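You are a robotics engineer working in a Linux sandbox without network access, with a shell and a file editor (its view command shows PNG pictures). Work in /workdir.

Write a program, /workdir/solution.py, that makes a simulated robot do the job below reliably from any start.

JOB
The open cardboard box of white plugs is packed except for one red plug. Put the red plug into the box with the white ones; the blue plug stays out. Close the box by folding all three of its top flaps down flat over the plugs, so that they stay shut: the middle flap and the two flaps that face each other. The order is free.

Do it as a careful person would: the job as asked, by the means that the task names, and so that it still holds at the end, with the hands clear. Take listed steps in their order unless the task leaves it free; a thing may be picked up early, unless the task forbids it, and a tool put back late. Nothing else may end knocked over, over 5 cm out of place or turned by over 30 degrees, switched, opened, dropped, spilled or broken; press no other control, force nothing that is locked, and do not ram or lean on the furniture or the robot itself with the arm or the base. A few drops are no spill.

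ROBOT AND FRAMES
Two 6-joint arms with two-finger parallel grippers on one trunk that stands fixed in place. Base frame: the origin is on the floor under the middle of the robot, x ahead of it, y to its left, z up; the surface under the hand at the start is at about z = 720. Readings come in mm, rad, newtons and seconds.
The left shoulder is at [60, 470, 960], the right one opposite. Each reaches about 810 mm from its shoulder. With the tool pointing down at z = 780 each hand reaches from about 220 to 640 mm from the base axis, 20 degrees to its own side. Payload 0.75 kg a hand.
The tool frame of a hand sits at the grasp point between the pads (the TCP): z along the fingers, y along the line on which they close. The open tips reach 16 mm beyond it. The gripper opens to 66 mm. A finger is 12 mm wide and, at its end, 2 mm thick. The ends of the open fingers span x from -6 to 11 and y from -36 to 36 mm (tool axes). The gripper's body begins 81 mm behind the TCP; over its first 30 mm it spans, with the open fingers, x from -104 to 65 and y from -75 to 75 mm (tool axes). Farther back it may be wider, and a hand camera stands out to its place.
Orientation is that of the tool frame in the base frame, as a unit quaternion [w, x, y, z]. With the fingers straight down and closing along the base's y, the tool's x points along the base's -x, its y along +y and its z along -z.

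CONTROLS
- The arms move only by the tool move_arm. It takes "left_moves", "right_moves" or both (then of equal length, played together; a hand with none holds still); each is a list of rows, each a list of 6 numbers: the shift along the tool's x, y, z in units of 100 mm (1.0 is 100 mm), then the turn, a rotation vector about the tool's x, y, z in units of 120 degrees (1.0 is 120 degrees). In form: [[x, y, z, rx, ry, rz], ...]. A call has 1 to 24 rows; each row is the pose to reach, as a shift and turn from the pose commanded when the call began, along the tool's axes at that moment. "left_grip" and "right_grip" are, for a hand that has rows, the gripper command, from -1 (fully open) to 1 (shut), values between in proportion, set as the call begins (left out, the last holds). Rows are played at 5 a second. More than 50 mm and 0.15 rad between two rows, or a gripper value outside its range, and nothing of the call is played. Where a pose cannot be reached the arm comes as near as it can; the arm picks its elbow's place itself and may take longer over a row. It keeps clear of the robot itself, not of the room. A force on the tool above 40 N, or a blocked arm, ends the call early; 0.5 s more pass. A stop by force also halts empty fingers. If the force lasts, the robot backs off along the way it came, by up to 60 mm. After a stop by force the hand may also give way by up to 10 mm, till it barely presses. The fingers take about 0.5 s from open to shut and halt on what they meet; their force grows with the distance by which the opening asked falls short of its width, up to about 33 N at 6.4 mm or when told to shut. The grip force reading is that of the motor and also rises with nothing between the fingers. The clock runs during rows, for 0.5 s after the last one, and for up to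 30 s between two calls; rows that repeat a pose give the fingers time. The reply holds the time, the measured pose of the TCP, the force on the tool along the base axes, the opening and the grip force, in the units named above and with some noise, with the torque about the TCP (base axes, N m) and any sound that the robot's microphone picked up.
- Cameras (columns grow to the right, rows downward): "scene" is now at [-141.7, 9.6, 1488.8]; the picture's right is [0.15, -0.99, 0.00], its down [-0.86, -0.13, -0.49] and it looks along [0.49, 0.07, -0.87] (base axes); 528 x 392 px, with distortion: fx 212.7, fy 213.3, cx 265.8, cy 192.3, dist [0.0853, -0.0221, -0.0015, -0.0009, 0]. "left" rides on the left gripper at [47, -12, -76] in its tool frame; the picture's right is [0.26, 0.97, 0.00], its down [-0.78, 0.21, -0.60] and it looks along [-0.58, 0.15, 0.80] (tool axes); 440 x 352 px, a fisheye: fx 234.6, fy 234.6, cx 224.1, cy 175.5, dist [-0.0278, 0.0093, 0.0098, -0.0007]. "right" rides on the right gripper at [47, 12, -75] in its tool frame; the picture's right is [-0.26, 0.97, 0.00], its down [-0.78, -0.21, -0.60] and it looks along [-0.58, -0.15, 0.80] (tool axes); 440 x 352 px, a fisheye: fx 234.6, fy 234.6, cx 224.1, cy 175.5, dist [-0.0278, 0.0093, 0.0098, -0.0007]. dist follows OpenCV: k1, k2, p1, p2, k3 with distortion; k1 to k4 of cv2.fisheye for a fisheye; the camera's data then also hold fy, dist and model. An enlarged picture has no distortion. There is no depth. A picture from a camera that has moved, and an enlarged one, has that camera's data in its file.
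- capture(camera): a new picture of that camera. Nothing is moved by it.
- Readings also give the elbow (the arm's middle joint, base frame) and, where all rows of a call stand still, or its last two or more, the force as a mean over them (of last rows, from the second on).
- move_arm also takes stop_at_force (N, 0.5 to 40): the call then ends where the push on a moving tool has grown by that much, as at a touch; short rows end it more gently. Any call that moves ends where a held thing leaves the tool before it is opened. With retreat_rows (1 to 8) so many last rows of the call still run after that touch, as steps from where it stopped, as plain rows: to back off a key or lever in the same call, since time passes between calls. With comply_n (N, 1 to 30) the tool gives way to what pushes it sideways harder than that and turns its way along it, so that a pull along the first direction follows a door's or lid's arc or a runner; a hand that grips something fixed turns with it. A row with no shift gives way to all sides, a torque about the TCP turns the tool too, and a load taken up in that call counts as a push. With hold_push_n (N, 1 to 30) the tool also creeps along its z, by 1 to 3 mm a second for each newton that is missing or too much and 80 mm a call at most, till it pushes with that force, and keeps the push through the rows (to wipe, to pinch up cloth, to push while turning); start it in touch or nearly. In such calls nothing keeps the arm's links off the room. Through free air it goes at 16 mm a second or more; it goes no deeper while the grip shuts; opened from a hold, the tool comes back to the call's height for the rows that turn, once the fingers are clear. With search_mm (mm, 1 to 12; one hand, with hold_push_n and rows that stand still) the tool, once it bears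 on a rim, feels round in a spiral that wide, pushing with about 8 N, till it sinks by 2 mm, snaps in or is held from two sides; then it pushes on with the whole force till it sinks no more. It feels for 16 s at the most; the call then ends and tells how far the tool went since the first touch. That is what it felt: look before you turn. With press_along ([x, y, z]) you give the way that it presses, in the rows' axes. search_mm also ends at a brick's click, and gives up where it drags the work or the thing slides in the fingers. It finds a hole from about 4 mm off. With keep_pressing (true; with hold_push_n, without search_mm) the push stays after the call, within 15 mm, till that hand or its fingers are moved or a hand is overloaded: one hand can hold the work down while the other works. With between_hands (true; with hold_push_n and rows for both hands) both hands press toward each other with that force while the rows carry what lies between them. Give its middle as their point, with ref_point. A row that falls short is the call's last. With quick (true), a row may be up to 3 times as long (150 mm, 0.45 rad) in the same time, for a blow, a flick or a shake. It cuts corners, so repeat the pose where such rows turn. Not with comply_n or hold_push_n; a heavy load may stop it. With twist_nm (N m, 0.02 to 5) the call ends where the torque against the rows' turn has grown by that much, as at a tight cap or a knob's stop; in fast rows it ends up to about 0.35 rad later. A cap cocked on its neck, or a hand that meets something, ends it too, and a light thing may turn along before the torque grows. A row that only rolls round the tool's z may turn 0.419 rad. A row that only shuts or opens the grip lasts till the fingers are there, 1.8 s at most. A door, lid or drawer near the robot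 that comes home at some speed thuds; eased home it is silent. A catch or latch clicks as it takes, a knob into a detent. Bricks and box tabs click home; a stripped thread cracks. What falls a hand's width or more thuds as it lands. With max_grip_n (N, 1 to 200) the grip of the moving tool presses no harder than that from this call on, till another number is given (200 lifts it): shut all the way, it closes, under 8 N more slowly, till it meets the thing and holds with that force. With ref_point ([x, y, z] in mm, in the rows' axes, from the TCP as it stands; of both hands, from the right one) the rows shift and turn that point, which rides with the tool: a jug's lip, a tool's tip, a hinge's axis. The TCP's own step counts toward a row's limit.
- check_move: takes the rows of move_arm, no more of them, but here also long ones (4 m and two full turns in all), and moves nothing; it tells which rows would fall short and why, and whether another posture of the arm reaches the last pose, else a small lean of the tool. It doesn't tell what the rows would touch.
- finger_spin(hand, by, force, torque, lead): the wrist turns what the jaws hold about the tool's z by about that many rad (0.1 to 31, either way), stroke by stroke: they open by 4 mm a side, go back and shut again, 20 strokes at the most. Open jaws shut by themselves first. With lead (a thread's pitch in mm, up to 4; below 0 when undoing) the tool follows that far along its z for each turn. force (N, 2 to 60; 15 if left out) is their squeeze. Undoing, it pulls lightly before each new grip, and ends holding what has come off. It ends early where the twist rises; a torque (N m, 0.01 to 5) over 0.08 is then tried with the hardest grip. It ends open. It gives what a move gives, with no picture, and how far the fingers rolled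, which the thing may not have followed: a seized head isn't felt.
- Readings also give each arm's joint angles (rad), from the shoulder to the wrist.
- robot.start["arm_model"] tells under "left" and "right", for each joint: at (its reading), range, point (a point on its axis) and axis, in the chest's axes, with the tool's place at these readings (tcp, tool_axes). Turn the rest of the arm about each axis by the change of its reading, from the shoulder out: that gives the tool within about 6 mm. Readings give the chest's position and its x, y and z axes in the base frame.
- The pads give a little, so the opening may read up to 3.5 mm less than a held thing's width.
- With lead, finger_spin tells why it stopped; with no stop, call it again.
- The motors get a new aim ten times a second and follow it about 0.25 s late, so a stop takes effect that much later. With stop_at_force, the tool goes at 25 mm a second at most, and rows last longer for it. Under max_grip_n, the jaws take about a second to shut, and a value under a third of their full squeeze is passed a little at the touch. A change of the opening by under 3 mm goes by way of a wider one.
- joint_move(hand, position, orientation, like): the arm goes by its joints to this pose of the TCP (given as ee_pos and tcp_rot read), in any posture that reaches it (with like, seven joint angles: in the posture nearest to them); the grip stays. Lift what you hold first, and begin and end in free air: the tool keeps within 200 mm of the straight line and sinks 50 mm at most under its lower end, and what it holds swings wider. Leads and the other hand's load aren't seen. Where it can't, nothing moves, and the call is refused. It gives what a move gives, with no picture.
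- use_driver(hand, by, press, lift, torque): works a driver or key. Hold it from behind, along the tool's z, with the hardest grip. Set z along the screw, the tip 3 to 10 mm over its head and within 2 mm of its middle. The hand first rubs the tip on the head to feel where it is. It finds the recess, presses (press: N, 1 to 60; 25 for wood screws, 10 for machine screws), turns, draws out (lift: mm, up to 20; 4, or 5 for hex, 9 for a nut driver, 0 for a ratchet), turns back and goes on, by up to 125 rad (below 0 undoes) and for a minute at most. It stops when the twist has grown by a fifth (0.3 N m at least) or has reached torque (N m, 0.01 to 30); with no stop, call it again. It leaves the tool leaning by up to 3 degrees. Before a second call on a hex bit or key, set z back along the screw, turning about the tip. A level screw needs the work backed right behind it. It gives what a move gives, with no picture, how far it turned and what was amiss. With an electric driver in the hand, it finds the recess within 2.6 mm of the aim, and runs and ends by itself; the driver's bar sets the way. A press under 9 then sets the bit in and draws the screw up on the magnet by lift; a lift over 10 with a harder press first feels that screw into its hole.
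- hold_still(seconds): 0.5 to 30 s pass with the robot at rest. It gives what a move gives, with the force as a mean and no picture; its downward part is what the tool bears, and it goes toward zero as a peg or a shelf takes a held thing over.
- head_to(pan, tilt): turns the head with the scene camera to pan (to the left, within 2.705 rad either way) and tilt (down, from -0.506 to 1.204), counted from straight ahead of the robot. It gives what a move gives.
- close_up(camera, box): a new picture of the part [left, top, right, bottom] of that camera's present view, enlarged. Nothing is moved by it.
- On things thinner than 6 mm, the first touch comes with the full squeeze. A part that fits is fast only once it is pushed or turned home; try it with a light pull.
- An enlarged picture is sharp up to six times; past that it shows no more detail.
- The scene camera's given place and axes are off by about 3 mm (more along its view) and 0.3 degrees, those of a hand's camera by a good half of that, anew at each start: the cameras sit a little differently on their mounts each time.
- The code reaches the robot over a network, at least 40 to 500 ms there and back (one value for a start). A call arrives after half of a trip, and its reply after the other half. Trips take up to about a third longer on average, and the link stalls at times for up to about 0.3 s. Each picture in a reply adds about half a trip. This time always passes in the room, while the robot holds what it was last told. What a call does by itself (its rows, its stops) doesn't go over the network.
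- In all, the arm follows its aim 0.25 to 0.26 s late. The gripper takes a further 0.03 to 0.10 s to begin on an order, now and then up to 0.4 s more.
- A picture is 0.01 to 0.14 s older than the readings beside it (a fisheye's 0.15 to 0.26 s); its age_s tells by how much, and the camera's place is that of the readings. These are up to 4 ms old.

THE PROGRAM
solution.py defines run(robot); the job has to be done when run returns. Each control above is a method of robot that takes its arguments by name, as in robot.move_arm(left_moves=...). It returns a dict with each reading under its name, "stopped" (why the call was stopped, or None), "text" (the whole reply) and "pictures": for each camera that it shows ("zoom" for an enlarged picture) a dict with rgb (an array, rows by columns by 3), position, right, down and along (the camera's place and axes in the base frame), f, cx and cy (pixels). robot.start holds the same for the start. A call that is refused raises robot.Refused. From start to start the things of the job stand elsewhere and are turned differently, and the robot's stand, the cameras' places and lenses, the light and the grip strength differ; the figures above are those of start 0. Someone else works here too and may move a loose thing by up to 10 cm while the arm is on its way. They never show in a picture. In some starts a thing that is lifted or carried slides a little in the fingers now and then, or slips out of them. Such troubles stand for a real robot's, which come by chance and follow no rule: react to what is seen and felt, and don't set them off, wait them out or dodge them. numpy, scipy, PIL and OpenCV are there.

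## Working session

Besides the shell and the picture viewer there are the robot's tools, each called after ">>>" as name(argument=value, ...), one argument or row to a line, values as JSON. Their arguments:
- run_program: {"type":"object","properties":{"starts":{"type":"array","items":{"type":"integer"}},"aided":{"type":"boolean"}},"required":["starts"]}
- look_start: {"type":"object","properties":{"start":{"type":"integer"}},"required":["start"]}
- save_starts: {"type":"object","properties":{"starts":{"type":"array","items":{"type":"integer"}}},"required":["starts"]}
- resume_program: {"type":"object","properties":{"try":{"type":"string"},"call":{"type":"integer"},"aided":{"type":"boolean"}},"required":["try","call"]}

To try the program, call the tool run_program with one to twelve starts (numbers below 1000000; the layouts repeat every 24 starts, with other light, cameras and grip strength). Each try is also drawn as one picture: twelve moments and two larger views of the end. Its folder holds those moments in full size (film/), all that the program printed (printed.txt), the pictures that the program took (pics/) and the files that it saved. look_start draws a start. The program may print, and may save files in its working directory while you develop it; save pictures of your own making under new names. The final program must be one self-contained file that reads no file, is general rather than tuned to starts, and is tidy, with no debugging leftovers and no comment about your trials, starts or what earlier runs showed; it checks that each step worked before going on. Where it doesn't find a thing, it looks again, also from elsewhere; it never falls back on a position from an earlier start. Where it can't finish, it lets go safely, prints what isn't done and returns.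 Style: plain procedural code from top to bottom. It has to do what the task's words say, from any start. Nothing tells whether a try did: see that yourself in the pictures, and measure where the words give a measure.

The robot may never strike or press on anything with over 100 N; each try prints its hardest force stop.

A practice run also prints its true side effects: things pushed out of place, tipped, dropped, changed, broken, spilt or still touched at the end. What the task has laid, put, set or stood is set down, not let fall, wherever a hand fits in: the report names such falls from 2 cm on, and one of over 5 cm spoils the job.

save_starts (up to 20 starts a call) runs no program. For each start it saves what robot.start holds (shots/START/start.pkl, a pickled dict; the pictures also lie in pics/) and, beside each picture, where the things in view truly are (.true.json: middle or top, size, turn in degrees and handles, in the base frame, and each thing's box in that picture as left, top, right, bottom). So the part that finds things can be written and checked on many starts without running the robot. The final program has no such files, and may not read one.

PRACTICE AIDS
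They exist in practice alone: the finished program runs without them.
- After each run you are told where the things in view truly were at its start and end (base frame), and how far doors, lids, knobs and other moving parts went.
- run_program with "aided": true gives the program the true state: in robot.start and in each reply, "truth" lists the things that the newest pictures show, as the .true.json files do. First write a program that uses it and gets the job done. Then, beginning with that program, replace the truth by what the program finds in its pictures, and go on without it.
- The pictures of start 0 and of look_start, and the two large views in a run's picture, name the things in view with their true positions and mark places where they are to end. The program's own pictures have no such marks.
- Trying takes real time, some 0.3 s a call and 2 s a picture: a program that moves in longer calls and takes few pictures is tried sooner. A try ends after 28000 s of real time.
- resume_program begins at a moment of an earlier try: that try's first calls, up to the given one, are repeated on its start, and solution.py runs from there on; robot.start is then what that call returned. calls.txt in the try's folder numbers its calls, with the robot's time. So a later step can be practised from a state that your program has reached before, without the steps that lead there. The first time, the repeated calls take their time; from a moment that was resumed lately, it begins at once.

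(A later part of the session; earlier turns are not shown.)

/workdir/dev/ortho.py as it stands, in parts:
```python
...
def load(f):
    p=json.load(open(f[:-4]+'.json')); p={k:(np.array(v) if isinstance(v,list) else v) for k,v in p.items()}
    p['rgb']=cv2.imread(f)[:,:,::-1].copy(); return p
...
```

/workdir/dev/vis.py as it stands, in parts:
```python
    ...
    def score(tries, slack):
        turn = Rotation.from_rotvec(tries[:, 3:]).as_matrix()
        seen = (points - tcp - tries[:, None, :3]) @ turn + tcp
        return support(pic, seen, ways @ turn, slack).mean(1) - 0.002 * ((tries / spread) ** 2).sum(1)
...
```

View /workdir/dev/m.png

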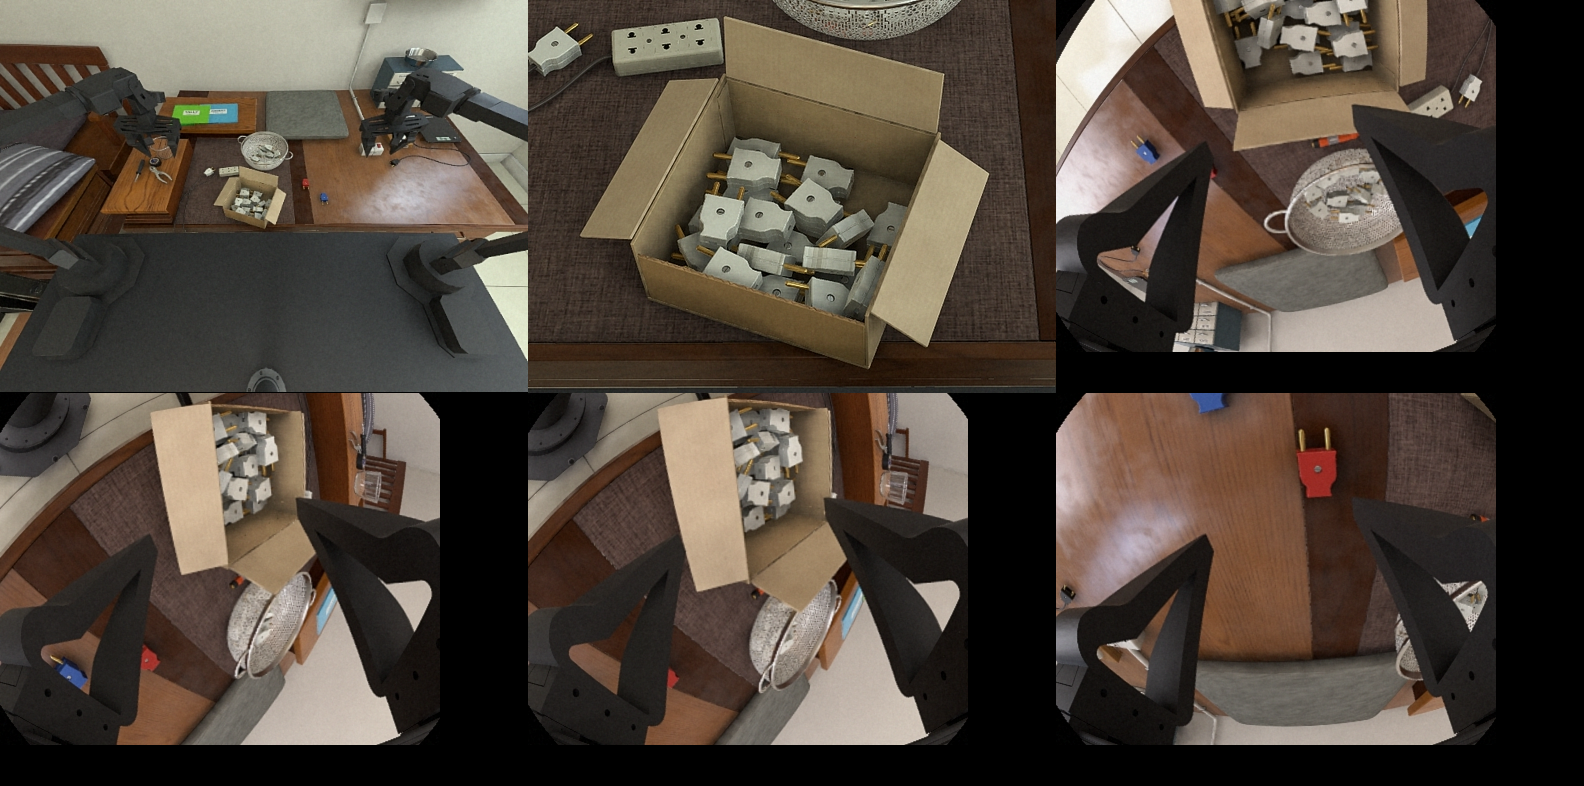

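```bash
cd /workdir; python3 dev/fric.py 7 18 0 | grep -v moved; python3 - <<'E'
import pickle,json
L=pickle.load(open('runs/007_start0/log.pkl','rb'))[3]
for e in L:
    if e['kind']=='pic':
        print(e['cam'],e['tag'],{k:v for k,v in e['pic'].items() if k!='rgb'}); 
        if e['tag']=='box': print([x for x in e['truth'] if 'white' not in x['name']]); print([x for x in e['truth'] if 'white' in x['name']][:2]); break
E
```

```text
7 right fk err [0.5 0.5 0.9]
   +  [ -75.9 -266.    72.8  -62.4 -149.1  -50.4] [ 18.  481.3  25.7  27.1 540.1  34.6]
   -  [-76.8 -67.  572.5  -2.9  45.1  -7.2] [  26.    25.  1144.    34.7   27.7   38.2]
7 left fk err [0.7 0.6 0.7]
   +  [ -3.8 -16.9  -5.2  -3.6  -5.8  -1.9] [3.6 2.6 4.  4.  5.3 5.2]
   -  [ 5.4  8.2 10.9  5.5  4.4  1.6] [ 2.1 14.1  7.4  5.1  6.   3.5]
18 right fk err [0.5 0.9 0.9]
   +  [ -67.1 -268.9  153.1    6.1 -133.   -50.1] [ 12.6 327.6  61.5   5.6 332.3  30.1]
   -  [-61.8 -97.  452.4  19.8 -10.6 -48.7] [ 22.9  42.9 658.4   3.8  17.6  21.2]
18 left fk err [0.7 0.9 1. ]
   +  [ -4.9 -15.6 -10.4 -23.1  -9.3 -14.3] [ 3.7  5.3  7.5 22.8  5.8 10.4]
   -  [ 3.3 20.8 15.7 16.3 -0.6 12.9] [ 4.7  4.6  8.8 12.3  7.6 16.4]
0 right fk err [1.  0.6 1.1]
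   +  [ -84.  -191.4   59.4 -206.5  -36.2  -41.6] [ 23.9 260.9  28.4  29.9 280.7 126.9]
   -  [-84.4 -63.2 338.9 -38.3  56.2  78.5] [ 28.4  31.9 598.9 140.7  33.4  86.4]
0 left fk err [0.5 0.7 0.7]
   +  [ -5.5 -10.7  -7.1   3.   -3.8  -6. ] [3.1 4.  3.9 4.6 5.8 6.7]
   -  [ 4.  19.8 11.4 11.5  7.   1.1] [ 2.7 10.5  5.7  5.3  4.6  3.1]
scene wide {'position': array([-1.3420e+02,  1.0000e-01,  1.4964e+03]), 'right': array([ 0.0013, -1.    ,  0.    ]), 'down': array([-0.8129, -0.001 , -0.5824]), 'along': array([ 5.824e-01,  7.000e-04, -8.129e-01]), 'f': 212.7, 'cx': 265.8, 'cy': 192.3, 'fy': 213.3, 'dist': array([ 0.0853, -0.0221, -0.0015, -0.0009,  0.    ]), 'model': 'radial', 'age_s': 0.046}
scene box {'position': array([-1.3420e+02,  1.0000e-01,  1.4964e+03]), 'right': array([ 0.0013, -1.    ,  0.    ]), 'down': array([-0.8129, -0.001 , -0.5824]), 'along': array([ 5.824e-01,  7.000e-04, -8.129e-01]), 'f': 1201.2, 'cx': 346.3, 'cy': 164.3, 'age_s': 0.044}
[{'name': 'red plug', 'centre': [460.0, -180.0, 727.0], 'size': [29.0, 15.0, 54.0], 'yaw': -90.0, 'tilt': 90, 'foot_top_z': [720.0, 735.0]}, {'name': 'cardboard box', 'centre': [348.0, 59.0, 759.0], 'size': [172.0, 160.0, 78.0], 'yaw': -109.0, 'tilt': 0, 'foot_top_z': [720.0, 798.0]}, {'name': 'back box flap', 'centre': [427.0, 31.0, 824.0], 'moves': 'turns', 'axis': [0.33, 0.94, 0.0], 'pivot': [423.0, 33.0, 797.0], 'now': 100.0, 'shut_open': [0.0, 100.0]}, {'name': 'left box flap', 'centre': [381.0, 161.0, 790.0], 'moves': 'turns', 'axis': [-0.94, 0.33, 0.0], 'pivot': [376.0, 140.0, 799.0], 'now': 204.3, 'shut_open': [0.0, 204.0]}, {'name': 'right box flap', 'centre': [311.0, -40.0, 787.0], 'moves': 'turns', 'axis': [0.94, -0.33, 0.0], 'pivot': [320.0, -22.0, 799.0], 'now': 212.3, 'shut_open': [0.0, 212.0]}, {'name': 'steel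 pliers', 'centre': [452.0, 432.0, 809.0], 'size': [109.0, 73.0, 8.0], 'yaw': -90.0, 'tilt': 0, 'foot_top_z': [805.0, 813.0]}, {'name': 'pliers handle', 'centre': [447.0, 444.0, 810.0], 'moves': 'turns', 'axis': [0.0, 0.0, -1.0], 'pivot': [469.0, 465.0, 809.0], 'now': 0.0, 'shut_open': [0.0, 36.0]}, {'name': 'blue plug', 'centre': [380.0, -250.0, 727.0], 'size': [29.0, 15.0, 54.0], 'yaw': -90.0, 'tilt': 90, 'foot_top_z': [720.0, 735.0]}, {'name': 'insulating tape roll', 'centre': [514.0, 471.0, 814.0], 'size': [47.0, 45.0, 18.0], 'yaw': -70.0, 'tilt': 0, 'foot_top_z': [805.0, 823.0]}, {'name': 'glass cup', 'centre': [566.0, 439.0, 839.0], 'size': [85.0, 83.0, 68.0], 'yaw': -90.0, 'tilt': 0, 'foot_top_z': [805.0, 873.0]}, {'name': 'black screwdriver', 'centre': [466.0, 520.0, 814.0], 'size': [18.0, 18.0, 121.0], 'yaw': 95.0, 'tilt': 91, 'foot_top_z': [803.0, 824.0]}]
[{'name': 'white plug', 'centre': [350.0, 111.0, 760.0], 'size': [29.0, 15.0, 54.0], 'yaw': 81.0, 'tilt': 86, 'foot_top_z': [749.0, 772.0]}, {'name': 'white plug', 'centre': [329.0, 126.0, 746.0], 'size': [29.0, 15.0, 54.0], 'yaw': 116.0, 'tilt': 90, 'foot_top_z': [739.0, 754.0]}]
```

```bash
cd /workdir; cat > dev/p1.py <<'E'
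"""Put the red plug into the cardboard box, then fold the box's three flaps shut.

The head camera finds the box, its flaps and the plug. The joint readings are a few degrees
off, so before a hand touches anything its own camera sights the box to learn those errors.
Lengths are in mm and angles in rad; a pose is a 4 x 4 matrix in the base frame.
"""
from itertools import product
from types import SimpleNamespace

import cv2
import numpy as np
from scipy.spatial.transform import Rotation

X, Y, Z = np.eye(3)
DEG = np.pi / 180
TABLE = 720.0

# The box's frame has its origin on the floor under the box's middle, x toward the middle flap.
# A flap's angle is 0 when it is shut, 90 degrees when upright and 180 when it points outward.
HALF_DEPTH, HALF_WIDTH, RIM, FRONT_RIM = 78.0, 86.0, 799.0, 787.0
FLAPS = [  # the middle flap is hinged lowest, so it has to go down first
    SimpleNamespace(name='middle', heading=0.0, reach=79.0, height=798.0, length=55.0, half=82.5),
    SimpleNamespace(name='left', heading=90 * DEG, reach=86.0, height=799.0, length=47.0, half=74.5),
    SimpleNamespace(name='right', heading=-90 * DEG, reach=86.0, height=799.0, length=47.0, half=74.5),
]
ROUGHLY_OPEN = np.array([100, 205, 205]) * DEG
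FLAT = 8 * DEG

# The plug's body: its outline round the place where it is gripped, pins toward -x.
PLUG_WIDTH, PLUG_HEIGHT = 29.0, 15.0
PLUG_OUTLINE = [(x, side * y) for side in (1, -1)
                for x, y in [(-14, 14.3), (8, 14.3), (15, 9.5), (23, 9.5)][::side]]

# The hand, in its tool frame: the fingers' ends, and the corners of its body and its camera.
OPENING = 66.0
FINGERTIP = np.array([2.5, 0, 16])
HAND_BLOCKS = np.array([[(-104, -75, -200), (65, 75, -81)], [(40, -25, -90), (65, 25, -62)]])

# The joints: where they rest against their aim, their friction's half band, their readings' error.
SAG = np.array([0, 5, 3, 0, 0, 0]) / 1000
PLAY = np.array([4, 15, 8, 4, 4, 3]) / 1000
READING_ERROR = np.array([2, 2, 2.5, 4.5, 2.5, 2.5]) * DEG
REAL_JOINTS = [0, 1, 3, 4, 5, 6]

EDGE_DIRECTIONS = 12
ATTEMPTS = 5


# ---------------------------------------------------------------- geometry

def pose(turn=(0, 0, 0), at=(0, 0, 0)):
    """Pose from a rotation vector and a position; either may be a stack."""
    turn, at = np.broadcast_arrays(turn, at)
    matrix = np.tile(np.eye(4), turn.shape[:-1] + (1, 1))
    matrix[..., :3, :3] = Rotation.from_rotvec(np.array(turn, float)).as_matrix()
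    matrix[..., :3, 3] = at
    return matrix


def turn_of(matrix):
    return Rotation.from_matrix(matrix[..., :3, :3]).as_rotvec()


def carry(matrix, points):
    return points @ matrix[..., :3, :3].swapaxes(-1, -2) + matrix[..., None, :3, 3]


def raised(matrix, height):
    return pose(at=height * Z) @ matrix


def unit(vector):
    return vector / np.linalg.norm(vector)


def ramp(value, low, high):
    return np.clip((value - low) / (high - low), 0, 1)


def hinge_pose(flap):
    """The middle of a flap's hinge in the box's frame, x pointing out of the box."""
    return pose(flap.heading * Z) @ pose(at=(flap.reach, 0, flap.height))


def flap_direction(angle):
    """From the hinge to the free edge, in the hinge's frame."""
    return np.sin(angle) * Z - np.cos(angle) * X


def box_faces(angles):
    """The three flaps and the four walls, each as a corner and two sides."""
    faces = []
    for flap, angle in zip(FLAPS, angles):
        corners = np.array([-flap.half * Y, flap.half * Y, flap.length * flap_direction(angle) - flap.half * Y])
        corner, beside, above = carry(hinge_pose(flap), corners)
        faces.append([corner, beside - corner, above - corner])
    a, b = HALF_DEPTH, HALF_WIDTH
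    walls = [((-a, -b, TABLE), 2 * b * Y, FRONT_RIM), ((a, -b, TABLE), 2 * b * Y, RIM),
             ((-a, b, TABLE), 2 * a * X, RIM), ((-a, -b, TABLE), 2 * a * X, RIM)]
    return np.array(faces + [[corner, foot, (top - TABLE) * Z] for corner, foot, top in walls])


E
cat > dev/p2.py <<'E'
# ---------------------------------------------------------------- the arms

def make_arm(start, side):
    model = start['arm_model'][side]
    zero, axes, points, ranges = (np.array(model[key])[REAL_JOINTS] for key in ('at', 'axis', 'point', 'range'))
    chest, tool = np.eye(4), pose(at=model['tcp'])
    chest[:3] = np.column_stack([*start['chest axes'], start['chest position']])
    tool[:3, :3] = np.transpose(model['tool_axes'])
    ranges[2, 0], ranges[4, 0] = 0.4, 0.1  # keep off the stretched elbow and the straight wrist
    return SimpleNamespace(side=side, chest=chest, tool=tool, zero=zero, axes=axes, points=points, ranges=ranges,
                           joints=zero, aim=zero, gap=OPENING, error=np.zeros(6), doubt=np.diag(READING_ERROR ** 2))


def forward(arm, joints):
    """The tool's pose and the Jacobian at these joint angles, which may be a stack."""
    link, lines = arm.chest, []
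    for axis, point, angle in zip(arm.axes, arm.points, (joints - arm.zero).T):
        link = link @ pose(np.multiply.outer(angle, axis), point) @ pose(at=-point)
        lines.append((link[..., :3, :3] @ axis, link[..., :3, :3] @ point + link[..., :3, 3]))
    tool = link @ arm.tool
    columns = [np.concatenate([np.cross(axis, tool[..., :3, 3] - point), axis], -1) for axis, point in lines]
    return tool, np.stack(columns, -1)


def tool_pose(arm):
    """Where the tool really is, as far as the readings' error is known."""
    return forward(arm, arm.joints + arm.error)[0]


def inverse(arm, goals):
    """Joint readings for a stack of poses, and how far (rad) each lies inside the joints' ranges."""
    joints = np.tile(arm.zero * (1, 1, 1, 0, 1, 1), (len(goals), 1))
    for _ in range(25):
        tool, jacobian = forward(arm, joints + arm.error)
        miss = np.hstack([goals[:, :3, 3] - tool[:, :3, 3], turn_of(goals @ np.linalg.inv(tool))])
        step = np.linalg.solve(jacobian, miss[..., None])[..., 0]
        joints[:, :5] = np.clip(joints + step.clip(-0.3, 0.3), *arm.ranges.T)[:, :5]
        joints[:, 5] = (joints[:, 5] + step[:, 5] + np.pi) % (2 * np.pi) - np.pi
    room = np.minimum(joints - arm.ranges[:, 0], arm.ranges[:, 1] - joints).min(1)
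    return joints, room - np.abs(miss * (0.01, 0.01, 0.01, 1, 1, 1)).max(1)


def subdivide(arm, joints, stride):
    """A path of joint angles in steps of at most stride mm and 0.12 rad at the tool."""
    path = [joints[0]]
    for first, last in zip(joints, joints[1:]):
        tools = forward(arm, np.linspace(first, last, 9))[0]
        steps = np.linalg.inv(tools[:-1]) @ tools[1:]
        longest = max(np.linalg.norm(steps[:, :3, 3], axis=1).max() / stride,
                      np.linalg.norm(turn_of(steps), axis=1).max() / 0.12)
        path += list(np.linspace(first, last, int(8 * longest) + 2)[1:])
    return np.array(path)


def play(robot, arm, aims, **options):
    """Play one call's worth of joint aims. False if the call was stopped."""
    steps = np.linalg.inv(forward(arm, arm.aim)[0]) @ forward(arm, aims)[0]
    rows = np.hstack([steps[:, :3, 3] / 100, turn_of(steps) / (120 * DEG)])
    reply = robot.move_arm(**{arm.side + '_moves': rows.tolist()}, **options)
    arm.joints = np.array(reply[arm.side + '_joint angles'])[REAL_JOINTS]
    arm.gap = reply[arm.side + '_finger_gap']
    arm.aim = np.clip(aims[-1], arm.joints - SAG - PLAY, arm.joints - SAG + PLAY)
    return not reply['stopped']


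def move(robot, arm, goals, stride=40, **options):
    """Take the tool through these poses, each joint aiming ahead by its friction. False if it can't."""
    joints, room = inverse(arm, np.array(goals))
    if room.min() < -0.1:
        return False
    path = subdivide(arm, np.vstack([arm.joints, joints]), stride)
    aims, lead = [arm.aim], arm.aim + SAG - arm.joints
    for before, now in zip(path, path[1:]):
        lead = np.clip(lead + 8 * (now - before), -PLAY, PLAY)
        aims.append(now + lead - SAG)
    aims = subdivide(arm, np.array(aims + aims[-1:]), 47)[1:]
    return all(play(robot, arm, part, **options) for part in np.array_split(aims, (len(aims) + 23) // 24))


def arrive(robot, arm, goals, stride=40):
    """Move through free air, and correct what the soft joints leave undone at the end."""
    for _ in range(3):
        if not move(robot, arm, goals, stride):
            return False
        goals = goals[-1:]
        if np.linalg.norm((tool_pose(arm) - goals[0])[:3, 3]) < 3:
            break
    return True


def set_opening(robot, arm, width):
    play(robot, arm, np.array([arm.aim] * 3), **{arm.side + '_grip': 1 - 2 * width / OPENING})


def park(robot, arm):
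    """Rise, and wait high up at the side, out of the head camera's view of the table."""
    here = tool_pose(arm)
    rest = pose(np.pi * Y, (330, 310 if arm.side == 'left' else -320, 1040))
    if here[2, 3] < RIM + 90:
        move(robot, arm, [raised(here, RIM + 110 - here[2, 3])], 25)
    return move(robot, arm, [rest])


def easiest(arm, box, plans, costs):
    """Index and merit of the plan (a stack of poses) that is best reached and clears the box and table."""
    plans = np.array(plans)
    goals = plans.reshape(-1, 4, 4)
    cardboard = [corner + a * u + b * v for corner, a, b in box_faces(box.angles)
                 for u in np.linspace(0, 1, 12) for v in (0.5, 1)]
    cardboard = carry(np.linalg.inv(goals) @ box.pose, np.array(cardboard))
    clearance = np.full(len(goals), np.inf)
    for low, high in HAND_BLOCKS:
        corners = carry(goals, np.array(list(product(*zip(low, high)))))
        clearance = np.minimum.reduce([clearance, corners[..., 2].min(1) - TABLE - 15,
                                       np.maximum(low - cardboard, cardboard - high).max(2).min(1)])
    margins = np.stack([inverse(arm, goals)[1] / 0.2, clearance / 12]).reshape(2, len(plans), -1).min(2)
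    merits = margins.clip(None, 1).min(0) - costs
    return merits.argmax(), merits.max()


E
cat > dev/p3.py <<'E'
# ---------------------------------------------------------------- pictures

def project(picture, points):
    """Pixel positions of points given in the base frame."""
    x, y, z = ((points - picture['position']) @ picture[axis] for axis in ('right', 'down', 'along'))
    if picture.get('model') == 'fisheye':
        radius = np.hypot(x, y) + 1e-9
        angle = np.arctan2(radius, z)
        scale = angle * np.polyval([*picture['dist'][::-1], 1], angle ** 2) / radius
    else:
        scale = 1 / np.maximum(z, 1)
        if 'dist' in picture:
            k1, k2, _, _, k3 = picture['dist']
            scale = scale * np.polyval([k3, k2, k1, 1], (x * x + y * y) * scale ** 2)
    return np.stack([x * scale * picture['f'] + picture['cx'],
                     y * scale * picture.get('fy', picture['f']) + picture['cy']], -1)


def locate(picture, pixel, height):
    """The point at this height that shows at this pixel."""
    point = np.array([*(picture['position'] + 0.5 * (picture['position'][2] - height) * picture['along'])[:2], height])
    for _ in range(30):
        at = project(picture, point + np.array([0 * X, X, Y]))
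        point[:2] += np.linalg.lstsq((at[1:] - at[0]).T, pixel - at[0], rcond=None)[0].clip(-60, 60)
    return point


def enlarge(robot, view, point, radius):
    """An enlarged picture from the head camera of what lies within radius of a point."""
    height, width = view['rgb'].shape[:2]
    half = radius * view['f'] / np.linalg.norm(point - view['position']) * np.array([1, height / width])
    middle = np.clip(project(view, point), half, (width, height) - half)
    frame = [int(value) for value in (*(middle - half), *(middle + half))]
    return robot.close_up(camera='scene', box=frame)['pictures']['zoom']


def hand_picture(robot, arm):
    """A picture from a hand's camera, with the camera's place put right for the readings' error."""
    picture = dict(robot.capture(camera=arm.side)['pictures'][arm.side])
    fix = tool_pose(arm) @ np.linalg.inv(forward(arm, arm.joints)[0])
    picture['position'] = fix[:3, :3] @ picture['position'] + fix[:3, 3]
    picture.update({axis: fix[:3, :3] @ picture[axis] for axis in ('right', 'down', 'along')})
    return picture


def climb(score, start, spread, rounds, seed=0):
    """Cross-entropy search for the state with the best score(states, round)."""
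    generator = np.random.default_rng(seed)
    state, covariance = start, np.diag(np.square(spread))
    for number, stage in enumerate(rounds):
        tries = generator.multivariate_normal(state, covariance, 240 if number else 960)
        best = tries[np.argsort(-score(tries, stage))[:30]]
        covariance = 0.3 * covariance + 0.7 * (best - state).T @ (best - state) / len(best)
        state = best.mean(0)
    return state


# ---------------------------------------------------------------- seeing the box

def mark_cardboard(picture):
    """Add a map of plain tan surfaces and, for each direction, of the distance to their edges."""
    if 'card' in picture:
        return
    rgb = picture['rgb'].astype(np.float32)
    rows, columns = np.mgrid[:rgb.shape[0], :rgb.shape[1]].astype(np.float32)

    def shifted(image, by):
        return cv2.remap(image, columns + float(by[0]), rows + float(by[1]), cv2.INTER_LINEAR,
                         borderMode=cv2.BORDER_REPLICATE)

    normals = [np.array([np.cos(a), np.sin(a)]) for a in np.arange(EDGE_DIRECTIONS) * np.pi / EDGE_DIRECTIONS]
    y, x = np.mgrid[-9:10, -9:10]
    contrasts = []
    for c, s in normals:
        across, along = x * c + y * s, y * c - x * s
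        kernel = across * np.exp(-across ** 2 / 2.9 - along ** 2 / 32)
        contrasts.append(np.linalg.norm(cv2.filter2D(np.log(rgb + 25), -1, 2 * kernel / np.abs(kernel).sum()), axis=2))
    strongest = np.max(contrasts, axis=0)
    r, g, b = cv2.split(cv2.GaussianBlur(rgb, (0, 0), 1) + 5)
    yellowish = np.maximum(ramp(np.log(g / b), 0.06, 0.12), ramp(g, 215, 235))
    card = yellowish * ramp(np.log(r / g), 0.38, 0.30) * ramp(g, 55, 95) * ramp(strongest, 0.2, 0.1)
    card = cv2.morphologyEx(card, cv2.MORPH_OPEN, np.ones((4, 4)))
    distances = []
    for side, (normal, contrast) in product((1, -1), zip(normals, contrasts)):
        crest = np.maximum.reduce([shifted(contrast, normal), shifted(contrast, -normal), 0.8 * strongest])
        beside = np.maximum(shifted(card, 4 * side * normal), shifted(card, 7 * side * normal))
        edges = (contrast >= np.maximum(crest, 0.08)) & (beside >= 0.3)
        distances.append(cv2.distanceTransform((~edges).astype(np.uint8), cv2.DIST_L2, 3))
    picture.update(card=card, edge_distances=np.array(distances))


def box_samples(angles, eye):
    """Points of the box that show from eye, in its frame, and beside each a second one along its edge.

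    For a point inside a face the two are the same.
    """
    faces = box_faces(angles)
    points, onward = [], []
    for number, (corner, a, b) in enumerate(faces):
        facing = unit(np.cross(a, b)) @ unit(corner + (a + b) / 2 - eye)
        if abs(facing) < 0.15:
            continue
        from_inside = number >= len(FLAPS) and (eye - corner) @ (corner + a / 2 - TABLE * Z) < 0
        edges = [(corner + a + b, -a), (corner, a), (corner + a, b), (corner + b, -b)]
        for start, side in edges[:1] if from_inside else edges:
            count = 9 if np.linalg.norm(side) < 100 else 16
            points += list(start + np.outer(np.arange(0.5, count) / count, side))
            onward += [np.sign(facing) * unit(side)] * count
        if not from_inside:
            points += [corner + a * u + b * v for u in np.linspace(0.1, 0.9, 8) for v in (0.25, 0.5, 0.75)]
            onward += [np.zeros(3)] * 24
    points, seen = np.array(points), np.ones(len(points), bool)
    for corner, a, b in faces:
        normal = unit(np.cross(a, b))
        depth = (corner - points) @ normal
        share = depth / ((eye - points) @ normal + 1e-9)
        hit = points + (eye - points) * share[:, None] - corner
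        within = np.array([share, hit @ a / (a @ a), hit @ b / (b @ b)])
        seen &= (np.abs(depth) < 2) | (np.abs(within - 0.5) > 0.5).any(0)
    return points[seen], (points + onward)[seen]


def samples_for(picture, where, angles):
    return box_samples(angles, np.linalg.solve(where, [*picture['position'], 1])[:3])


def support(picture, where, samples, slack):
    """How well the picture bears out each sample (0 to 1, edges within slack pixels) for a box at where."""
    at, onward = (project(picture, carry(where, points)) for points in samples)
    step = onward - at
    direction = np.rint(np.arctan2(step[..., 0], -step[..., 1]) * EDGE_DIRECTIONS / np.pi).astype(int)
    pixel = np.rint(at).astype(int).clip(2, np.array(picture['card'].shape[::-1]) - 3)
    column, row = pixel[..., 0], pixel[..., 1]
    on_edge = np.exp(-0.5 * (picture['edge_distances'][direction % (2 * EDGE_DIRECTIONS), row, column] / slack) ** 2)
    worth = np.where(step.any(-1), on_edge, min(slack / 3, 1) * picture['card'][row, column])
    return np.where(np.abs(pixel - at).max(-1) < 1, worth, 0.1)


def nearest_edges(picture, at, onward, reach):
    """For outline points: the edge found across each within some reach, its normal and its strength."""
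    step = (onward - at) / (np.linalg.norm(onward - at, axis=1, keepdims=True) + 1e-9)
    normal = step[:, ::-1] * (-1, 1)
    offsets = np.arange(-12, 12.1, 0.25)

    def profile(image, aside):
        grid = ((at + aside * step)[:, None] + offsets[:, None] * normal[:, None]).astype(np.float32)
        return cv2.remap(image, grid, None, cv2.INTER_LINEAR, borderMode=cv2.BORDER_REPLICATE)

    smooth = cv2.GaussianBlur(picture['rgb'].astype(np.float32), (0, 0), 0.7)
    colour = np.mean([profile(smooth, aside) for aside in np.linspace(-3, 3, 5)], axis=0)
    slope = np.linalg.norm(np.roll(colour, -4, 1) - np.roll(colour, 4, 1), axis=2)
    card = profile(picture['card'], 0)
    beside = np.maximum(np.roll(card, -16, 1), np.roll(card, -24, 1))
    crest = (slope >= np.maximum(np.roll(slope, 1, 1), np.roll(slope, -1, 1))) & (np.abs(offsets) <= 6)
    worth = crest * slope ** 2 / (slope ** 2 + 900) * (0.3 + 0.7 * beside) * np.exp(-0.5 * (offsets / reach) ** 2)
    inside = ((at > 4) & (at < np.array(picture['card'].shape[::-1]) - 5)).all(1)
    return at + offsets[worth.argmax(1), None] * normal, normal, worth.max(1) * inside


def fit_box(picture, angles, placing, size, slack, seed=0):
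    """Fit the box's outline to a picture. placing turns states (unit normal beforehand) into its poses.

    Gives the state, its covariance and the match (0 to 1).
    """
    mark_cardboard(picture)
    samples = samples_for(picture, placing(np.zeros(size)), angles)
    state = climb(lambda tries, stage: support(picture, placing(tries), samples, stage).mean(1)
                  - 0.002 * (tries ** 2).sum(1), np.zeros(size), np.ones(size), np.geomspace(slack, 1.3, 20), seed)
    points, onward = samples_for(picture, placing(state), angles)
    outline = (points != onward).any(1)
    for reach in np.geomspace(5, 1.5, 9):
        at, ahead = (project(picture, carry(placing(state), each[outline])) for each in (points, onward))
        found, normal, strength = nearest_edges(picture, at, ahead, reach)
        for _ in range(3):
            tries = state + np.vstack([np.zeros(size), 0.01 * np.eye(size)])
            miss = ((project(picture, carry(placing(tries), points[outline])) - found) * normal).sum(-1)
            slope = (miss[1:] - miss[0]) / 0.01
            trust = strength / (1 + (2 * miss[0] / reach) ** 2) / 2
            covariance = np.linalg.inv(slope * trust @ slope.T + np.eye(size))
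            state = state - covariance @ (slope @ (trust * miss[0]) + state)
    return state, covariance, strength.mean()


def settle_box(picture, where, angles):
    """The pose on the table near where that fits the picture best, and its match."""
    def placing(states):
        return where @ pose(states[..., 2:] * 0.1 * Z, states * (10, 10, 0))

    state, _, match = fit_box(picture, angles, placing, 3, 7)
    return placing(state), match


def search_box(picture, angles):
    """The best pose anywhere on the table within the hands' reach, and its match."""
    mark_cardboard(picture)
    spots = np.array(list(product(range(170, 560, 14), range(-260, 300, 14), [0])))
    best = []
    for turn in np.outer(np.arange(0, 360, 15) * DEG, Z):
        samples = [points[::2] for points in samples_for(picture, pose(turn, 350 * X), angles)]
        scores = support(picture, pose(turn, spots), samples, 5).mean(1)
        best += [(scores[k], pose(turn, spots[k])) for k in np.argsort(-scores)[:2]]
    best.sort(key=lambda entry: -entry[0])
    return max((settle_box(picture, where, angles) for _, where in best[:4]), key=lambda fit: fit[1])


def measure_flaps(picture, where, angles):
    """Each flap's angle in turn: the one with which the whole box fits the picture best."""
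    def merit(guess, slack):
        return (support(picture, where, samples_for(picture, where, guess), slack) - 0.35).sum()

    for which in np.eye(len(FLAPS)):
        for changes, slack in ((np.arange(0, 231, 5) * DEG - which @ angles, 2.5), (np.arange(-4, 5) * DEG, 1.5)):
            angles = max((np.maximum(angles + change * which, 0) for change in changes),
                         key=lambda guess: merit(guess, slack))
    return angles


def look_at_box(robot, head, box):
    """Bring the box's pose and its flaps' angles up to date with the head camera. False if it isn't seen."""
    for pan, tilt in (None, None), (0, 0.95), (0.3, 0.8), (-0.3, 1.1):
        if pan is not None:
            robot.head_to(pan=pan, tilt=tilt)
            head.view = robot.capture(camera='scene')['pictures']['scene']
            where = search_box(enlarge(robot, head.view, np.array([360, 20, 780]), 340), box.angles)[0]
        elif (where := box.pose) is None:
            continue
        head.close = enlarge(robot, head.view, where[:3, 3] + 780 * Z, 190)
        where = settle_box(head.close, where, box.angles)[0]
        angles = measure_flaps(head.close, where, box.angles)
        where, match = settle_box(head.close, where, angles)
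        if match > 0.35:
            box.pose, box.angles = where, measure_flaps(head.close, where, angles)
            return True
    return False


def sight_box(robot, arm, box):
    """Learn the error of an arm's readings from how its camera sees the box. False if it doesn't see it."""
    picture = hand_picture(robot, arm)
    spread = np.linalg.cholesky(arm.doubt + np.eye(6) * (0.5 * DEG) ** 2)

    def placing(states):
        really = forward(arm, arm.joints + arm.error + states @ spread.T)[0]
        return tool_pose(arm) @ np.linalg.inv(really) @ box.pose

    fits = [fit_box(picture, box.angles, placing, 6, slack, seed) for seed, slack in enumerate((20, 12, 12, 7))]
    state, covariance, match = max(fits, key=lambda fit: fit[2])
    if match < 0.25:
        arm.doubt = np.diag(READING_ERROR ** 2)
        return False
    arm.error, arm.doubt = arm.error + spread @ state, spread @ covariance @ spread.T
    return True


# ---------------------------------------------------------------- seeing the red plug

def red_patches(picture):
    """Masks of the largest patches of strong red."""
    r, g, b = cv2.split(cv2.GaussianBlur(picture['rgb'].astype(np.float32), (0, 0), 0.8) + 5)
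    red = (r > 2.2 * g) & (r > 70) & (np.log(g / b) < 0.5 * np.log(r / g))
    red = cv2.morphologyEx(red.astype(np.uint8), cv2.MORPH_OPEN, np.ones((2, 2)))
    _, labels, stats, _ = cv2.connectedComponentsWithStats(cv2.morphologyEx(red, cv2.MORPH_CLOSE, np.ones((3, 3))))
    return [labels == 1 + k for k in np.argsort(-stats[1:, 4])[:5] if stats[1 + k, 4] > 25]


def overlap(picture, patch, where):
    """How far the silhouette of a plug at where coincides with a patch (0 to 1)."""
    corners = np.array([(x, y, z * PLUG_HEIGHT) for z in (-0.5, 0.5) for x, y in PLUG_OUTLINE])
    rows, columns = patch
    origin = np.array([columns.min(), rows.min()]) - 30
    drawn = np.zeros((np.ptp(rows) + 60, np.ptp(columns) + 60), np.uint8)
    faces = np.rint(16 * (project(picture, carry(where, corners)) - origin)).astype(np.int32).reshape(2, -1, 2)
    for polygon in [*faces, *np.stack([*faces, *np.roll(faces[::-1], 1, 1)], 1)]:
        cv2.fillPoly(drawn, [polygon], 1, shift=4)
    shared = drawn[rows - origin[1], columns - origin[0]].sum()
    return shared / (drawn.sum() + len(rows) - shared)


def find_plug(picture):
    """The red plug as it lies on the table, flat or on its edge, or None."""
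    best = None
    for mask, roll in product(red_patches(picture), (0, 90 * DEG)):
        patch = np.nonzero(mask)
        height, width = (PLUG_WIDTH, PLUG_HEIGHT) if roll else (PLUG_HEIGHT, PLUG_WIDTH)
        middle = locate(picture, np.mean(patch, axis=1)[::-1], TABLE + height / 2)

        def placing(state):
            return pose(state[2] * Z, middle + state * (1, 1, 0)) @ pose(at=-3 * X)

        def match(state):
            return overlap(picture, patch, placing(state) @ pose(roll * X))

        state = max(np.outer(np.arange(0, 360, 15) * DEG, Z), key=match)
        for size in (2, 2, 1, 1, 1, 0.5, 0.5, 0.5):
            state = max(state + size * np.vstack([0 * X, np.eye(3), -np.eye(3)]) * (1, 1, 0.05), key=match)
        if match(state) > (best.match if best else 0.6):
            best = SimpleNamespace(pose=placing(state), height=height, width=width, match=match(state))
    return best


def plug_in_box(picture, box):
    """Whether red shows through the box's opening."""
    for mask in red_patches(picture):
        point = locate(picture, np.mean(np.nonzero(mask), axis=1)[::-1], FRONT_RIM)
        x, y = np.linalg.solve(box.pose, [*point, 1])[:2]
        if abs(x) < HALF_DEPTH and abs(y) < HALF_WIDTH:
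            return True
    return False


E
cat > dev/p4.py <<'E'
# ---------------------------------------------------------------- putting the plug in

def grip_pose(spot, lean):
    """The tool with its fingertips at spot's origin, closing along its y and leaning toward its -x."""
    return spot @ pose((np.pi - lean) * Y) @ pose(at=-FINGERTIP)


def plan_transfer(arm, box, plug):
    """How to grip the plug, and how to turn it over the box, so that the arm reaches both places."""
    foot = raised(plug.pose, 4 - plug.height / 2)
    choices = list(product((0, np.pi), np.arange(-30, 31, 5) * DEG, np.arange(-180, 180, 15) * DEG))
    plans = []
    for flip, lean, turn in choices:
        pick = grip_pose(foot @ pose(flip * Z), lean)
        place = grip_pose(box.pose @ pose(turn * Z, (15, 5, TABLE + 30)), lean)
        plans.append([pick, raised(pick, 120), raised(place, 110), place])
    costs = [0.5 * abs(lean) + 0.05 * abs(turn) + 0.05 * (1 + plan[0][0, 0]) for (_, lean, turn), plan in zip(choices, plans)]
    best, merit = easiest(arm, box, plans, costs)
    return SimpleNamespace(arm=arm, pick=plans[best][0], place=plans[best][3], merit=merit)


def seek_plug(robot, arms, head, box):
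    """Look for the red plug on the table: with the head, and then with each hand from above."""
    for x, y, radius in (430, -150, 200), (400, 0, 450):
        if plug := find_plug(enlarge(robot, head.view, np.array([x, y, TABLE]), radius)):
            return plug
    for arm, y in zip(arms, (200, -200)):
        for x in 400, 280:
            if move(robot, arm, [grip_pose(pose(at=(x, y, RIM + 130)), -20 * DEG)]):
                if plug := find_plug(hand_picture(robot, arm)):
                    return plug
        park(robot, arm)
    return None


def pick_up(robot, arm, box, plug):
    """Close in on the plug by the hand's camera and lift it. Gives the plan, or None if it isn't held."""
    plan = plan_transfer(arm, box, plug)
    set_opening(robot, arm, OPENING)
    for height in 110, 45, 45, 45:
        before = plan.pick
        if not arrive(robot, arm, [raised(before, height)]) or not (plug := find_plug(hand_picture(robot, arm))):
            return None
        plan = plan_transfer(arm, box, plug)
        if np.abs(plan.pick - before)[:3, :3].max() > 0.3 or np.abs(plan.pick - before).max() > 30:
            move(robot, arm, [raised(before, 110), raised(plan.pick, 110)])
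        elif height < 100 and np.abs(plan.pick - before).max() < 10:
            break
    if not (arrive(robot, arm, [raised(plan.pick, 20)], 15) and move(robot, arm, [plan.pick], 6)):
        return None
    set_opening(robot, arm, 0)
    if abs(arm.gap - plug.width) > 6:
        set_opening(robot, arm, OPENING)
        return None
    move(robot, arm, [raised(plan.pick, 120)], 20)
    return plan if holding(arm) else None


def holding(arm):
    return PLUG_HEIGHT / 2 < arm.gap < PLUG_WIDTH + 10


def set_down(robot, arm, lowest, start):
    """Lower the plug from start mm over the lowest pose till the arm lags behind, let go and rise."""
    arrive(robot, arm, [raised(lowest, start + 15)], 15)
    move(robot, arm, [raised(lowest, start)], 5)
    for height in np.arange(start - 4, -12, -4):
        goal = raised(lowest, height)
        if not move(robot, arm, [goal], 5) or (tool_pose(arm) - goal)[2, 3] > 2.5 or not holding(arm):
            break
    set_opening(robot, arm, arm.gap + 10)
    move(robot, arm, [raised(goal, 50)], 10)


def put_plug_in(robot, arms, head, box):
    """One attempt at taking the red plug from the table into the box."""
    if not (plug := seek_plug(robot, arms, head, box)):
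        return
    plan = max((plan_transfer(arm, box, plug) for arm in arms), key=lambda each: each.merit)
    arm = plan.arm
    over_box = raised(plan.place, 170) @ pose(at=20 * X)
    if move(robot, arm, [over_box]) and sight_box(robot, arm, box) and (plan := pick_up(robot, arm, box, plug)):
        if move(robot, arm, [raised(plan.place, 110)]) and sight_box(robot, arm, box):
            set_down(robot, arm, plan.place, 25)
        elif holding(arm):
            move(robot, arm, [raised(plan.pick, 120)])
            set_down(robot, arm, plan.pick, 10)
    park(robot, arm)
    set_opening(robot, arm, OPENING)


# ---------------------------------------------------------------- folding a flap

def fold_pose(box, flap, angle, side, swing, gap=0.0):
    """The open hand with its outer finger behind a flap at this angle, gap mm off it.

    While the flap points outward its edge rests on the finger's inner face, which slopes at
    50 degrees; farther up the fingertip pushes it. The hand always leans outward, so the other
    finger stays clear. side picks the finger; swing leans the hand along the hinge.
    """
    slope = min(angle, 140 * DEG)
    overlap_ = np.interp(angle / DEG, (140, 200), (14, 20))
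    tip = (flap.length * flap_direction(angle) - overlap_ * flap_direction(slope)
           + gap * flap_direction(slope + 90 * DEG))
    lean = max(slope - 90 * DEG, 18 * DEG)
    return (box.pose @ hinge_pose(flap) @ pose(lean * Y, tip) @ pose(side * 90 * DEG * Z)
            @ pose((np.pi + swing) * Y) @ pose(at=side * OPENING / 2 * Y - FINGERTIP))


def fold_flap(robot, arms, box, number):
    """One attempt at folding a flap down and pressing its crease."""
    flap, angle = FLAPS[number], box.angles[number]
    choices = list(product((1, -1), np.arange(-40, 41, 5) * DEG))
    plans = [[fold_pose(box, flap, part * angle, *choice) for part in (1, 0.7, 0.4, 0)] for choice in choices]
    costs = [0.8 * abs(swing) + 0.05 * plan[0][0, 0] for (_, swing), plan in zip(choices, plans)]
    (best, _), arm = max(((easiest(arm, box, plans, costs), arm) for arm in arms), key=lambda each: each[0][1])
    entry = fold_pose(box, flap, angle, *choices[best], gap=np.interp(angle / DEG, (140, 200), (20, 10)))
    ready = entry @ pose(at=-45 * Z)
    arc = [fold_pose(box, flap, each, *choices[best]) for each in np.linspace(angle, 0, 2 + int(angle / 0.17))]
    if (move(robot, arm, [raised(ready, 90)]) and sight_box(robot, arm, box)
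            and arrive(robot, arm, [ready], 20) and sight_box(robot, arm, box)
            and arrive(robot, arm, [entry], 12) and move(robot, arm, arc + [raised(arc[-1], -7)] * 4, 10)):
        box.angles[number] = 0
        move(robot, arm, [raised(arc[-1], 40)], 15)
    park(robot, arm)


# ---------------------------------------------------------------- the job

def run(robot):
    arms = [make_arm(robot.start, side) for side in ('left', 'right')]
    head = SimpleNamespace(view=None, close=None)
    box = SimpleNamespace(pose=None, angles=ROUGHLY_OPEN.copy())
    for arm in arms:
        park(robot, arm)

    for attempt in range(ATTEMPTS + 1):
        if not look_at_box(robot, head, box):
            print('Not done: the box was not found, so it is neither filled nor closed.')
            return
        if plug_in_box(head.close, box):
            break
        if attempt == ATTEMPTS:
            print('Not done: the red plug is not in the box, so the box is left open.')
            return
        put_plug_in(robot, arms, head, box)

    for _ in range(ATTEMPTS + len(FLAPS)):
        standing = np.flatnonzero(box.angles > FLAT)
        if not len(standing):
            break
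        fold_flap(robot, arms, box, standing[0])
        if not look_at_box(robot, head, box):
            print('Not done: the box was lost from sight while it was being closed.')
            return

    standing = [flap.name for flap, angle in zip(FLAPS, box.angles) if angle > FLAT]
    if standing:
        print('Not done: the red plug is in the box, but these flaps are not flat:', ', '.join(standing))
    else:
        print('Done: the red plug is in the box and all three flaps lie flat.')
E
cat dev/p1.py dev/p2.py dev/p3.py dev/p4.py > dev/sol.py
cat > dev/o1.py <<'E'
import sys,pickle,json,time,glob
sys.path.insert(0,'dev')
from sol import *
import sol
np.set_printoptions(precision=1,suppress=True,linewidth=200)
def truth(s):
    T=json.load(open(f'shots/{s}/pics/000_scene.true.json'))
    T=T['things'] if isinstance(T,dict) else T
    return {t['name']:t for t in T}
def setup(s):
    st=pickle.load(open(f'shots/{s}/start.pkl','rb'));T=truth(s)
    b=T['cardboard box'];box=SimpleNamespace(pose=pose((b['yaw']+90)*DEG*Z,(*b['centre'][:2],0)),angles=np.array([100,204.3,212.3])*DEG)
    r=T.get('red plug',{'centre':[460,-180,727]})['centre']
    plug=SimpleNamespace(pose=pose(at=(r[0]+5,r[1],727.5)),height=15,width=29)
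    return st,[make_arm(st,h) for h in('left','right')],box,plug
if __name__=='__main__':
  for s in range(24):
    st,arms,box,plug=setup(s);t=time.time()
    p=plan_transfer(arms[1],box,plug)
    q,room=inverse(arms[1],np.array([p.pick,p.place]))
    print(s,box.pose[:2,3],round(turn_of(box.pose)[2]/DEG),'merit %.2f'%p.merit,'lean',round(np.arcsin(p.pick[0,2])/DEG),'flip',p.pick[0,0]>0,'turn',round(np.arctan2(*(-(np.linalg.inv(box.pose)@p.place)[1::-1,0]))/DEG),room,'%.1f'%(time.time()-t),end=' | ')
    for n,flap in enumerate(FLAPS):
        angle=box.angles[n]
        choices = list(product((1, -1), np.arange(-40, 41, 5) * DEG))
        plans = [[fold_pose(box, flap, part * angle, *choice) for part in (1, 0.7, 0.4, 0)] for choice in choices]
        costs = [0.8 * abs(swing) + 0.05 * plan[0][0, 0] for (_, swing), plan in zip(choices, plans)]
        (best, m), arm = max(((easiest(arm, box, plans, costs), arm) for arm in arms), key=lambda each: each[0][1])
        print(arm.side[0],choices[best][0],round(choices[best][1]/DEG),'%.2f'%m,end=' | ')
        box.angles[n]=0
    print()
E
ls shots/0/pics; python3 dev/o1.py
```

```text
000_left.json
000_left.png
000_left.true.json
000_right.json
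000_right.png
000_right.true.json
000_scene.json
000_scene.png
000_scene.true.json
0 [348.  59.] -19 merit 0.78 lean 20 flip False turn 30 [0.4 0.2] 0.4 | l 1 10 0.87 | l -1 0 1.05 | r 1 0 1.04 | 
1 [341.  57.] 10 merit 0.84 lean 15 flip False turn 15 [0.5 0.2] 0.4 | l -1 0 1.01 | l -1 0 1.05 | r 1 0 1.05 | 
2 [336. 117.] -24 merit 0.02 lean 20 flip False turn 75 [0.4 0.1] 0.4 | l 1 0 1.02 | l -1 0 1.05 | r 1 10 0.90 | 
3 [336.  77.] -6 merit 0.72 lean 20 flip False turn 30 [0.4 0.2] 0.4 | l 1 0 1.01 | l -1 0 1.05 | r 1 0 1.05 | 
4 [385.  43.] 3 merit 0.80 lean 20 flip False turn 30 [0.4 0.2] 0.4 | l 1 10 0.86 | l -1 0 1.05 | r 1 0 1.05 | 
5 [353.  99.] -11 merit 0.36 lean 25 flip False turn 45 [0.4 0.2] 0.4 | l 1 0 1.01 | l -1 0 1.05 | r 1 0 1.05 | 
6 [354.  84.] 2 merit 0.49 lean 20 flip False turn 45 [0.4 0.2] 0.4 | l -1 0 1.00 | l -1 0 1.05 | r 1 0 1.05 | 
7 [283.  87.] -1 merit 0.80 lean 20 flip False turn 30 [0.5 0.2] 0.4 | l 1 0 1.00 | l -1 0 1.05 | r 1 0 1.05 | 
8 [370.  78.] -1 merit 0.49 lean 20 flip False turn 45 [0.4 0.2] 0.4 | l 1 0 1.00 | l -1 0 1.05 | r 1 0 1.05 | 
9 [326.  63.] -17 merit 0.62 lean 15 flip False turn 30 [0.4 0.2] 0.4 | l 1 0 1.01 | l -1 0 1.05 | r 1 0 1.05 | 
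10 [334.  54.] -1 merit 0.85 lean 15 flip False turn 15 [0.4 0.2] 0.4 | l 1 0 1.00 | l -1 0 1.05 | r 1 0 1.05 | 
11 [280.  75.] -2 merit 0.84 lean 15 flip False turn 15 [0.4 0.2] 0.4 | l 1 0 1.00 | l -1 0 1.05 | r 1 0 1.05 | 
12 [387.  66.] 14 merit 0.61 lean 20 flip False turn 30 [0.4 0.2] 0.4 | l -1 0 1.01 | l -1 0 1.05 | r 1 0 1.05 | 
13 [342.  73.] -13 merit 0.64 lean 20 flip False turn 30 [0.4 0.2] 0.4 | l 1 0 1.01 | l -1 0 1.05 | r 1 0 1.05 | 
14 [359.  43.] 5 merit 0.85 lean 15 flip False turn 15 [0.5 0.2] 0.4 | l -1 -5 0.94 | l -1 0 1.05 | r 1 0 1.05 | 
15 [330. -13.] 20 merit 0.87 lean 15 flip False turn 0 [0.4 0.4] 0.4 | l 1 0 0.98 | l -1 0 1.05 | r 1 0 1.05 | 
16 [383.  73.] 16 merit 0.51 lean 20 flip False turn 30 [0.4 0.1] 0.4 | l -1 0 1.01 | l -1 0 1.05 | r 1 0 1.05 | 
17 [341.  68.] -17 merit 0.50 lean 15 flip False turn 30 [0.4 0.1] 0.4 | l 1 5 0.94 | l -1 0 1.05 | r 1 0 1.05 | 
18 [385.  24.] 24 merit 0.87 lean 15 flip False turn 0 [0.4 0.2] 0.4 | l -1 -5 0.95 | l -1 0 1.05 | r 1 0 1.05 | 
19 [331.  71.] 4 merit 0.80 lean 20 flip False turn 30 [0.3 0.2] 0.4 | l -1 0 1.00 | l -1 0 1.05 | r 1 0 1.05 | 
20 [364.  52.] 5 merit 0.81 lean 20 flip False turn 15 [0.4 0.2] 0.4 | l 1 0 0.96 | l -1 0 1.05 | r 1 0 1.05 | 
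21 [285.  22.] 0 merit 0.87 lean 15 flip False turn 0 [0.4 0.3] 0.4 | l 1 0 1.00 | l -1 0 1.05 | r 1 0 1.05 | 
22 [322.   3.] 0 merit 0.87 lean 15 flip False turn 0 [0.3 0.4] 0.4 | l -1 -10 0.86 | l -1 0 1.05 | r 1 0 1.05 | 
23 [275.  57.] 1 merit 0.87 lean 15 flip False turn 0 [0.4 0.2] 0.4 | l -1 0 1.00 | l -1 0 1.05 | r 1 0 1.05 | 
```

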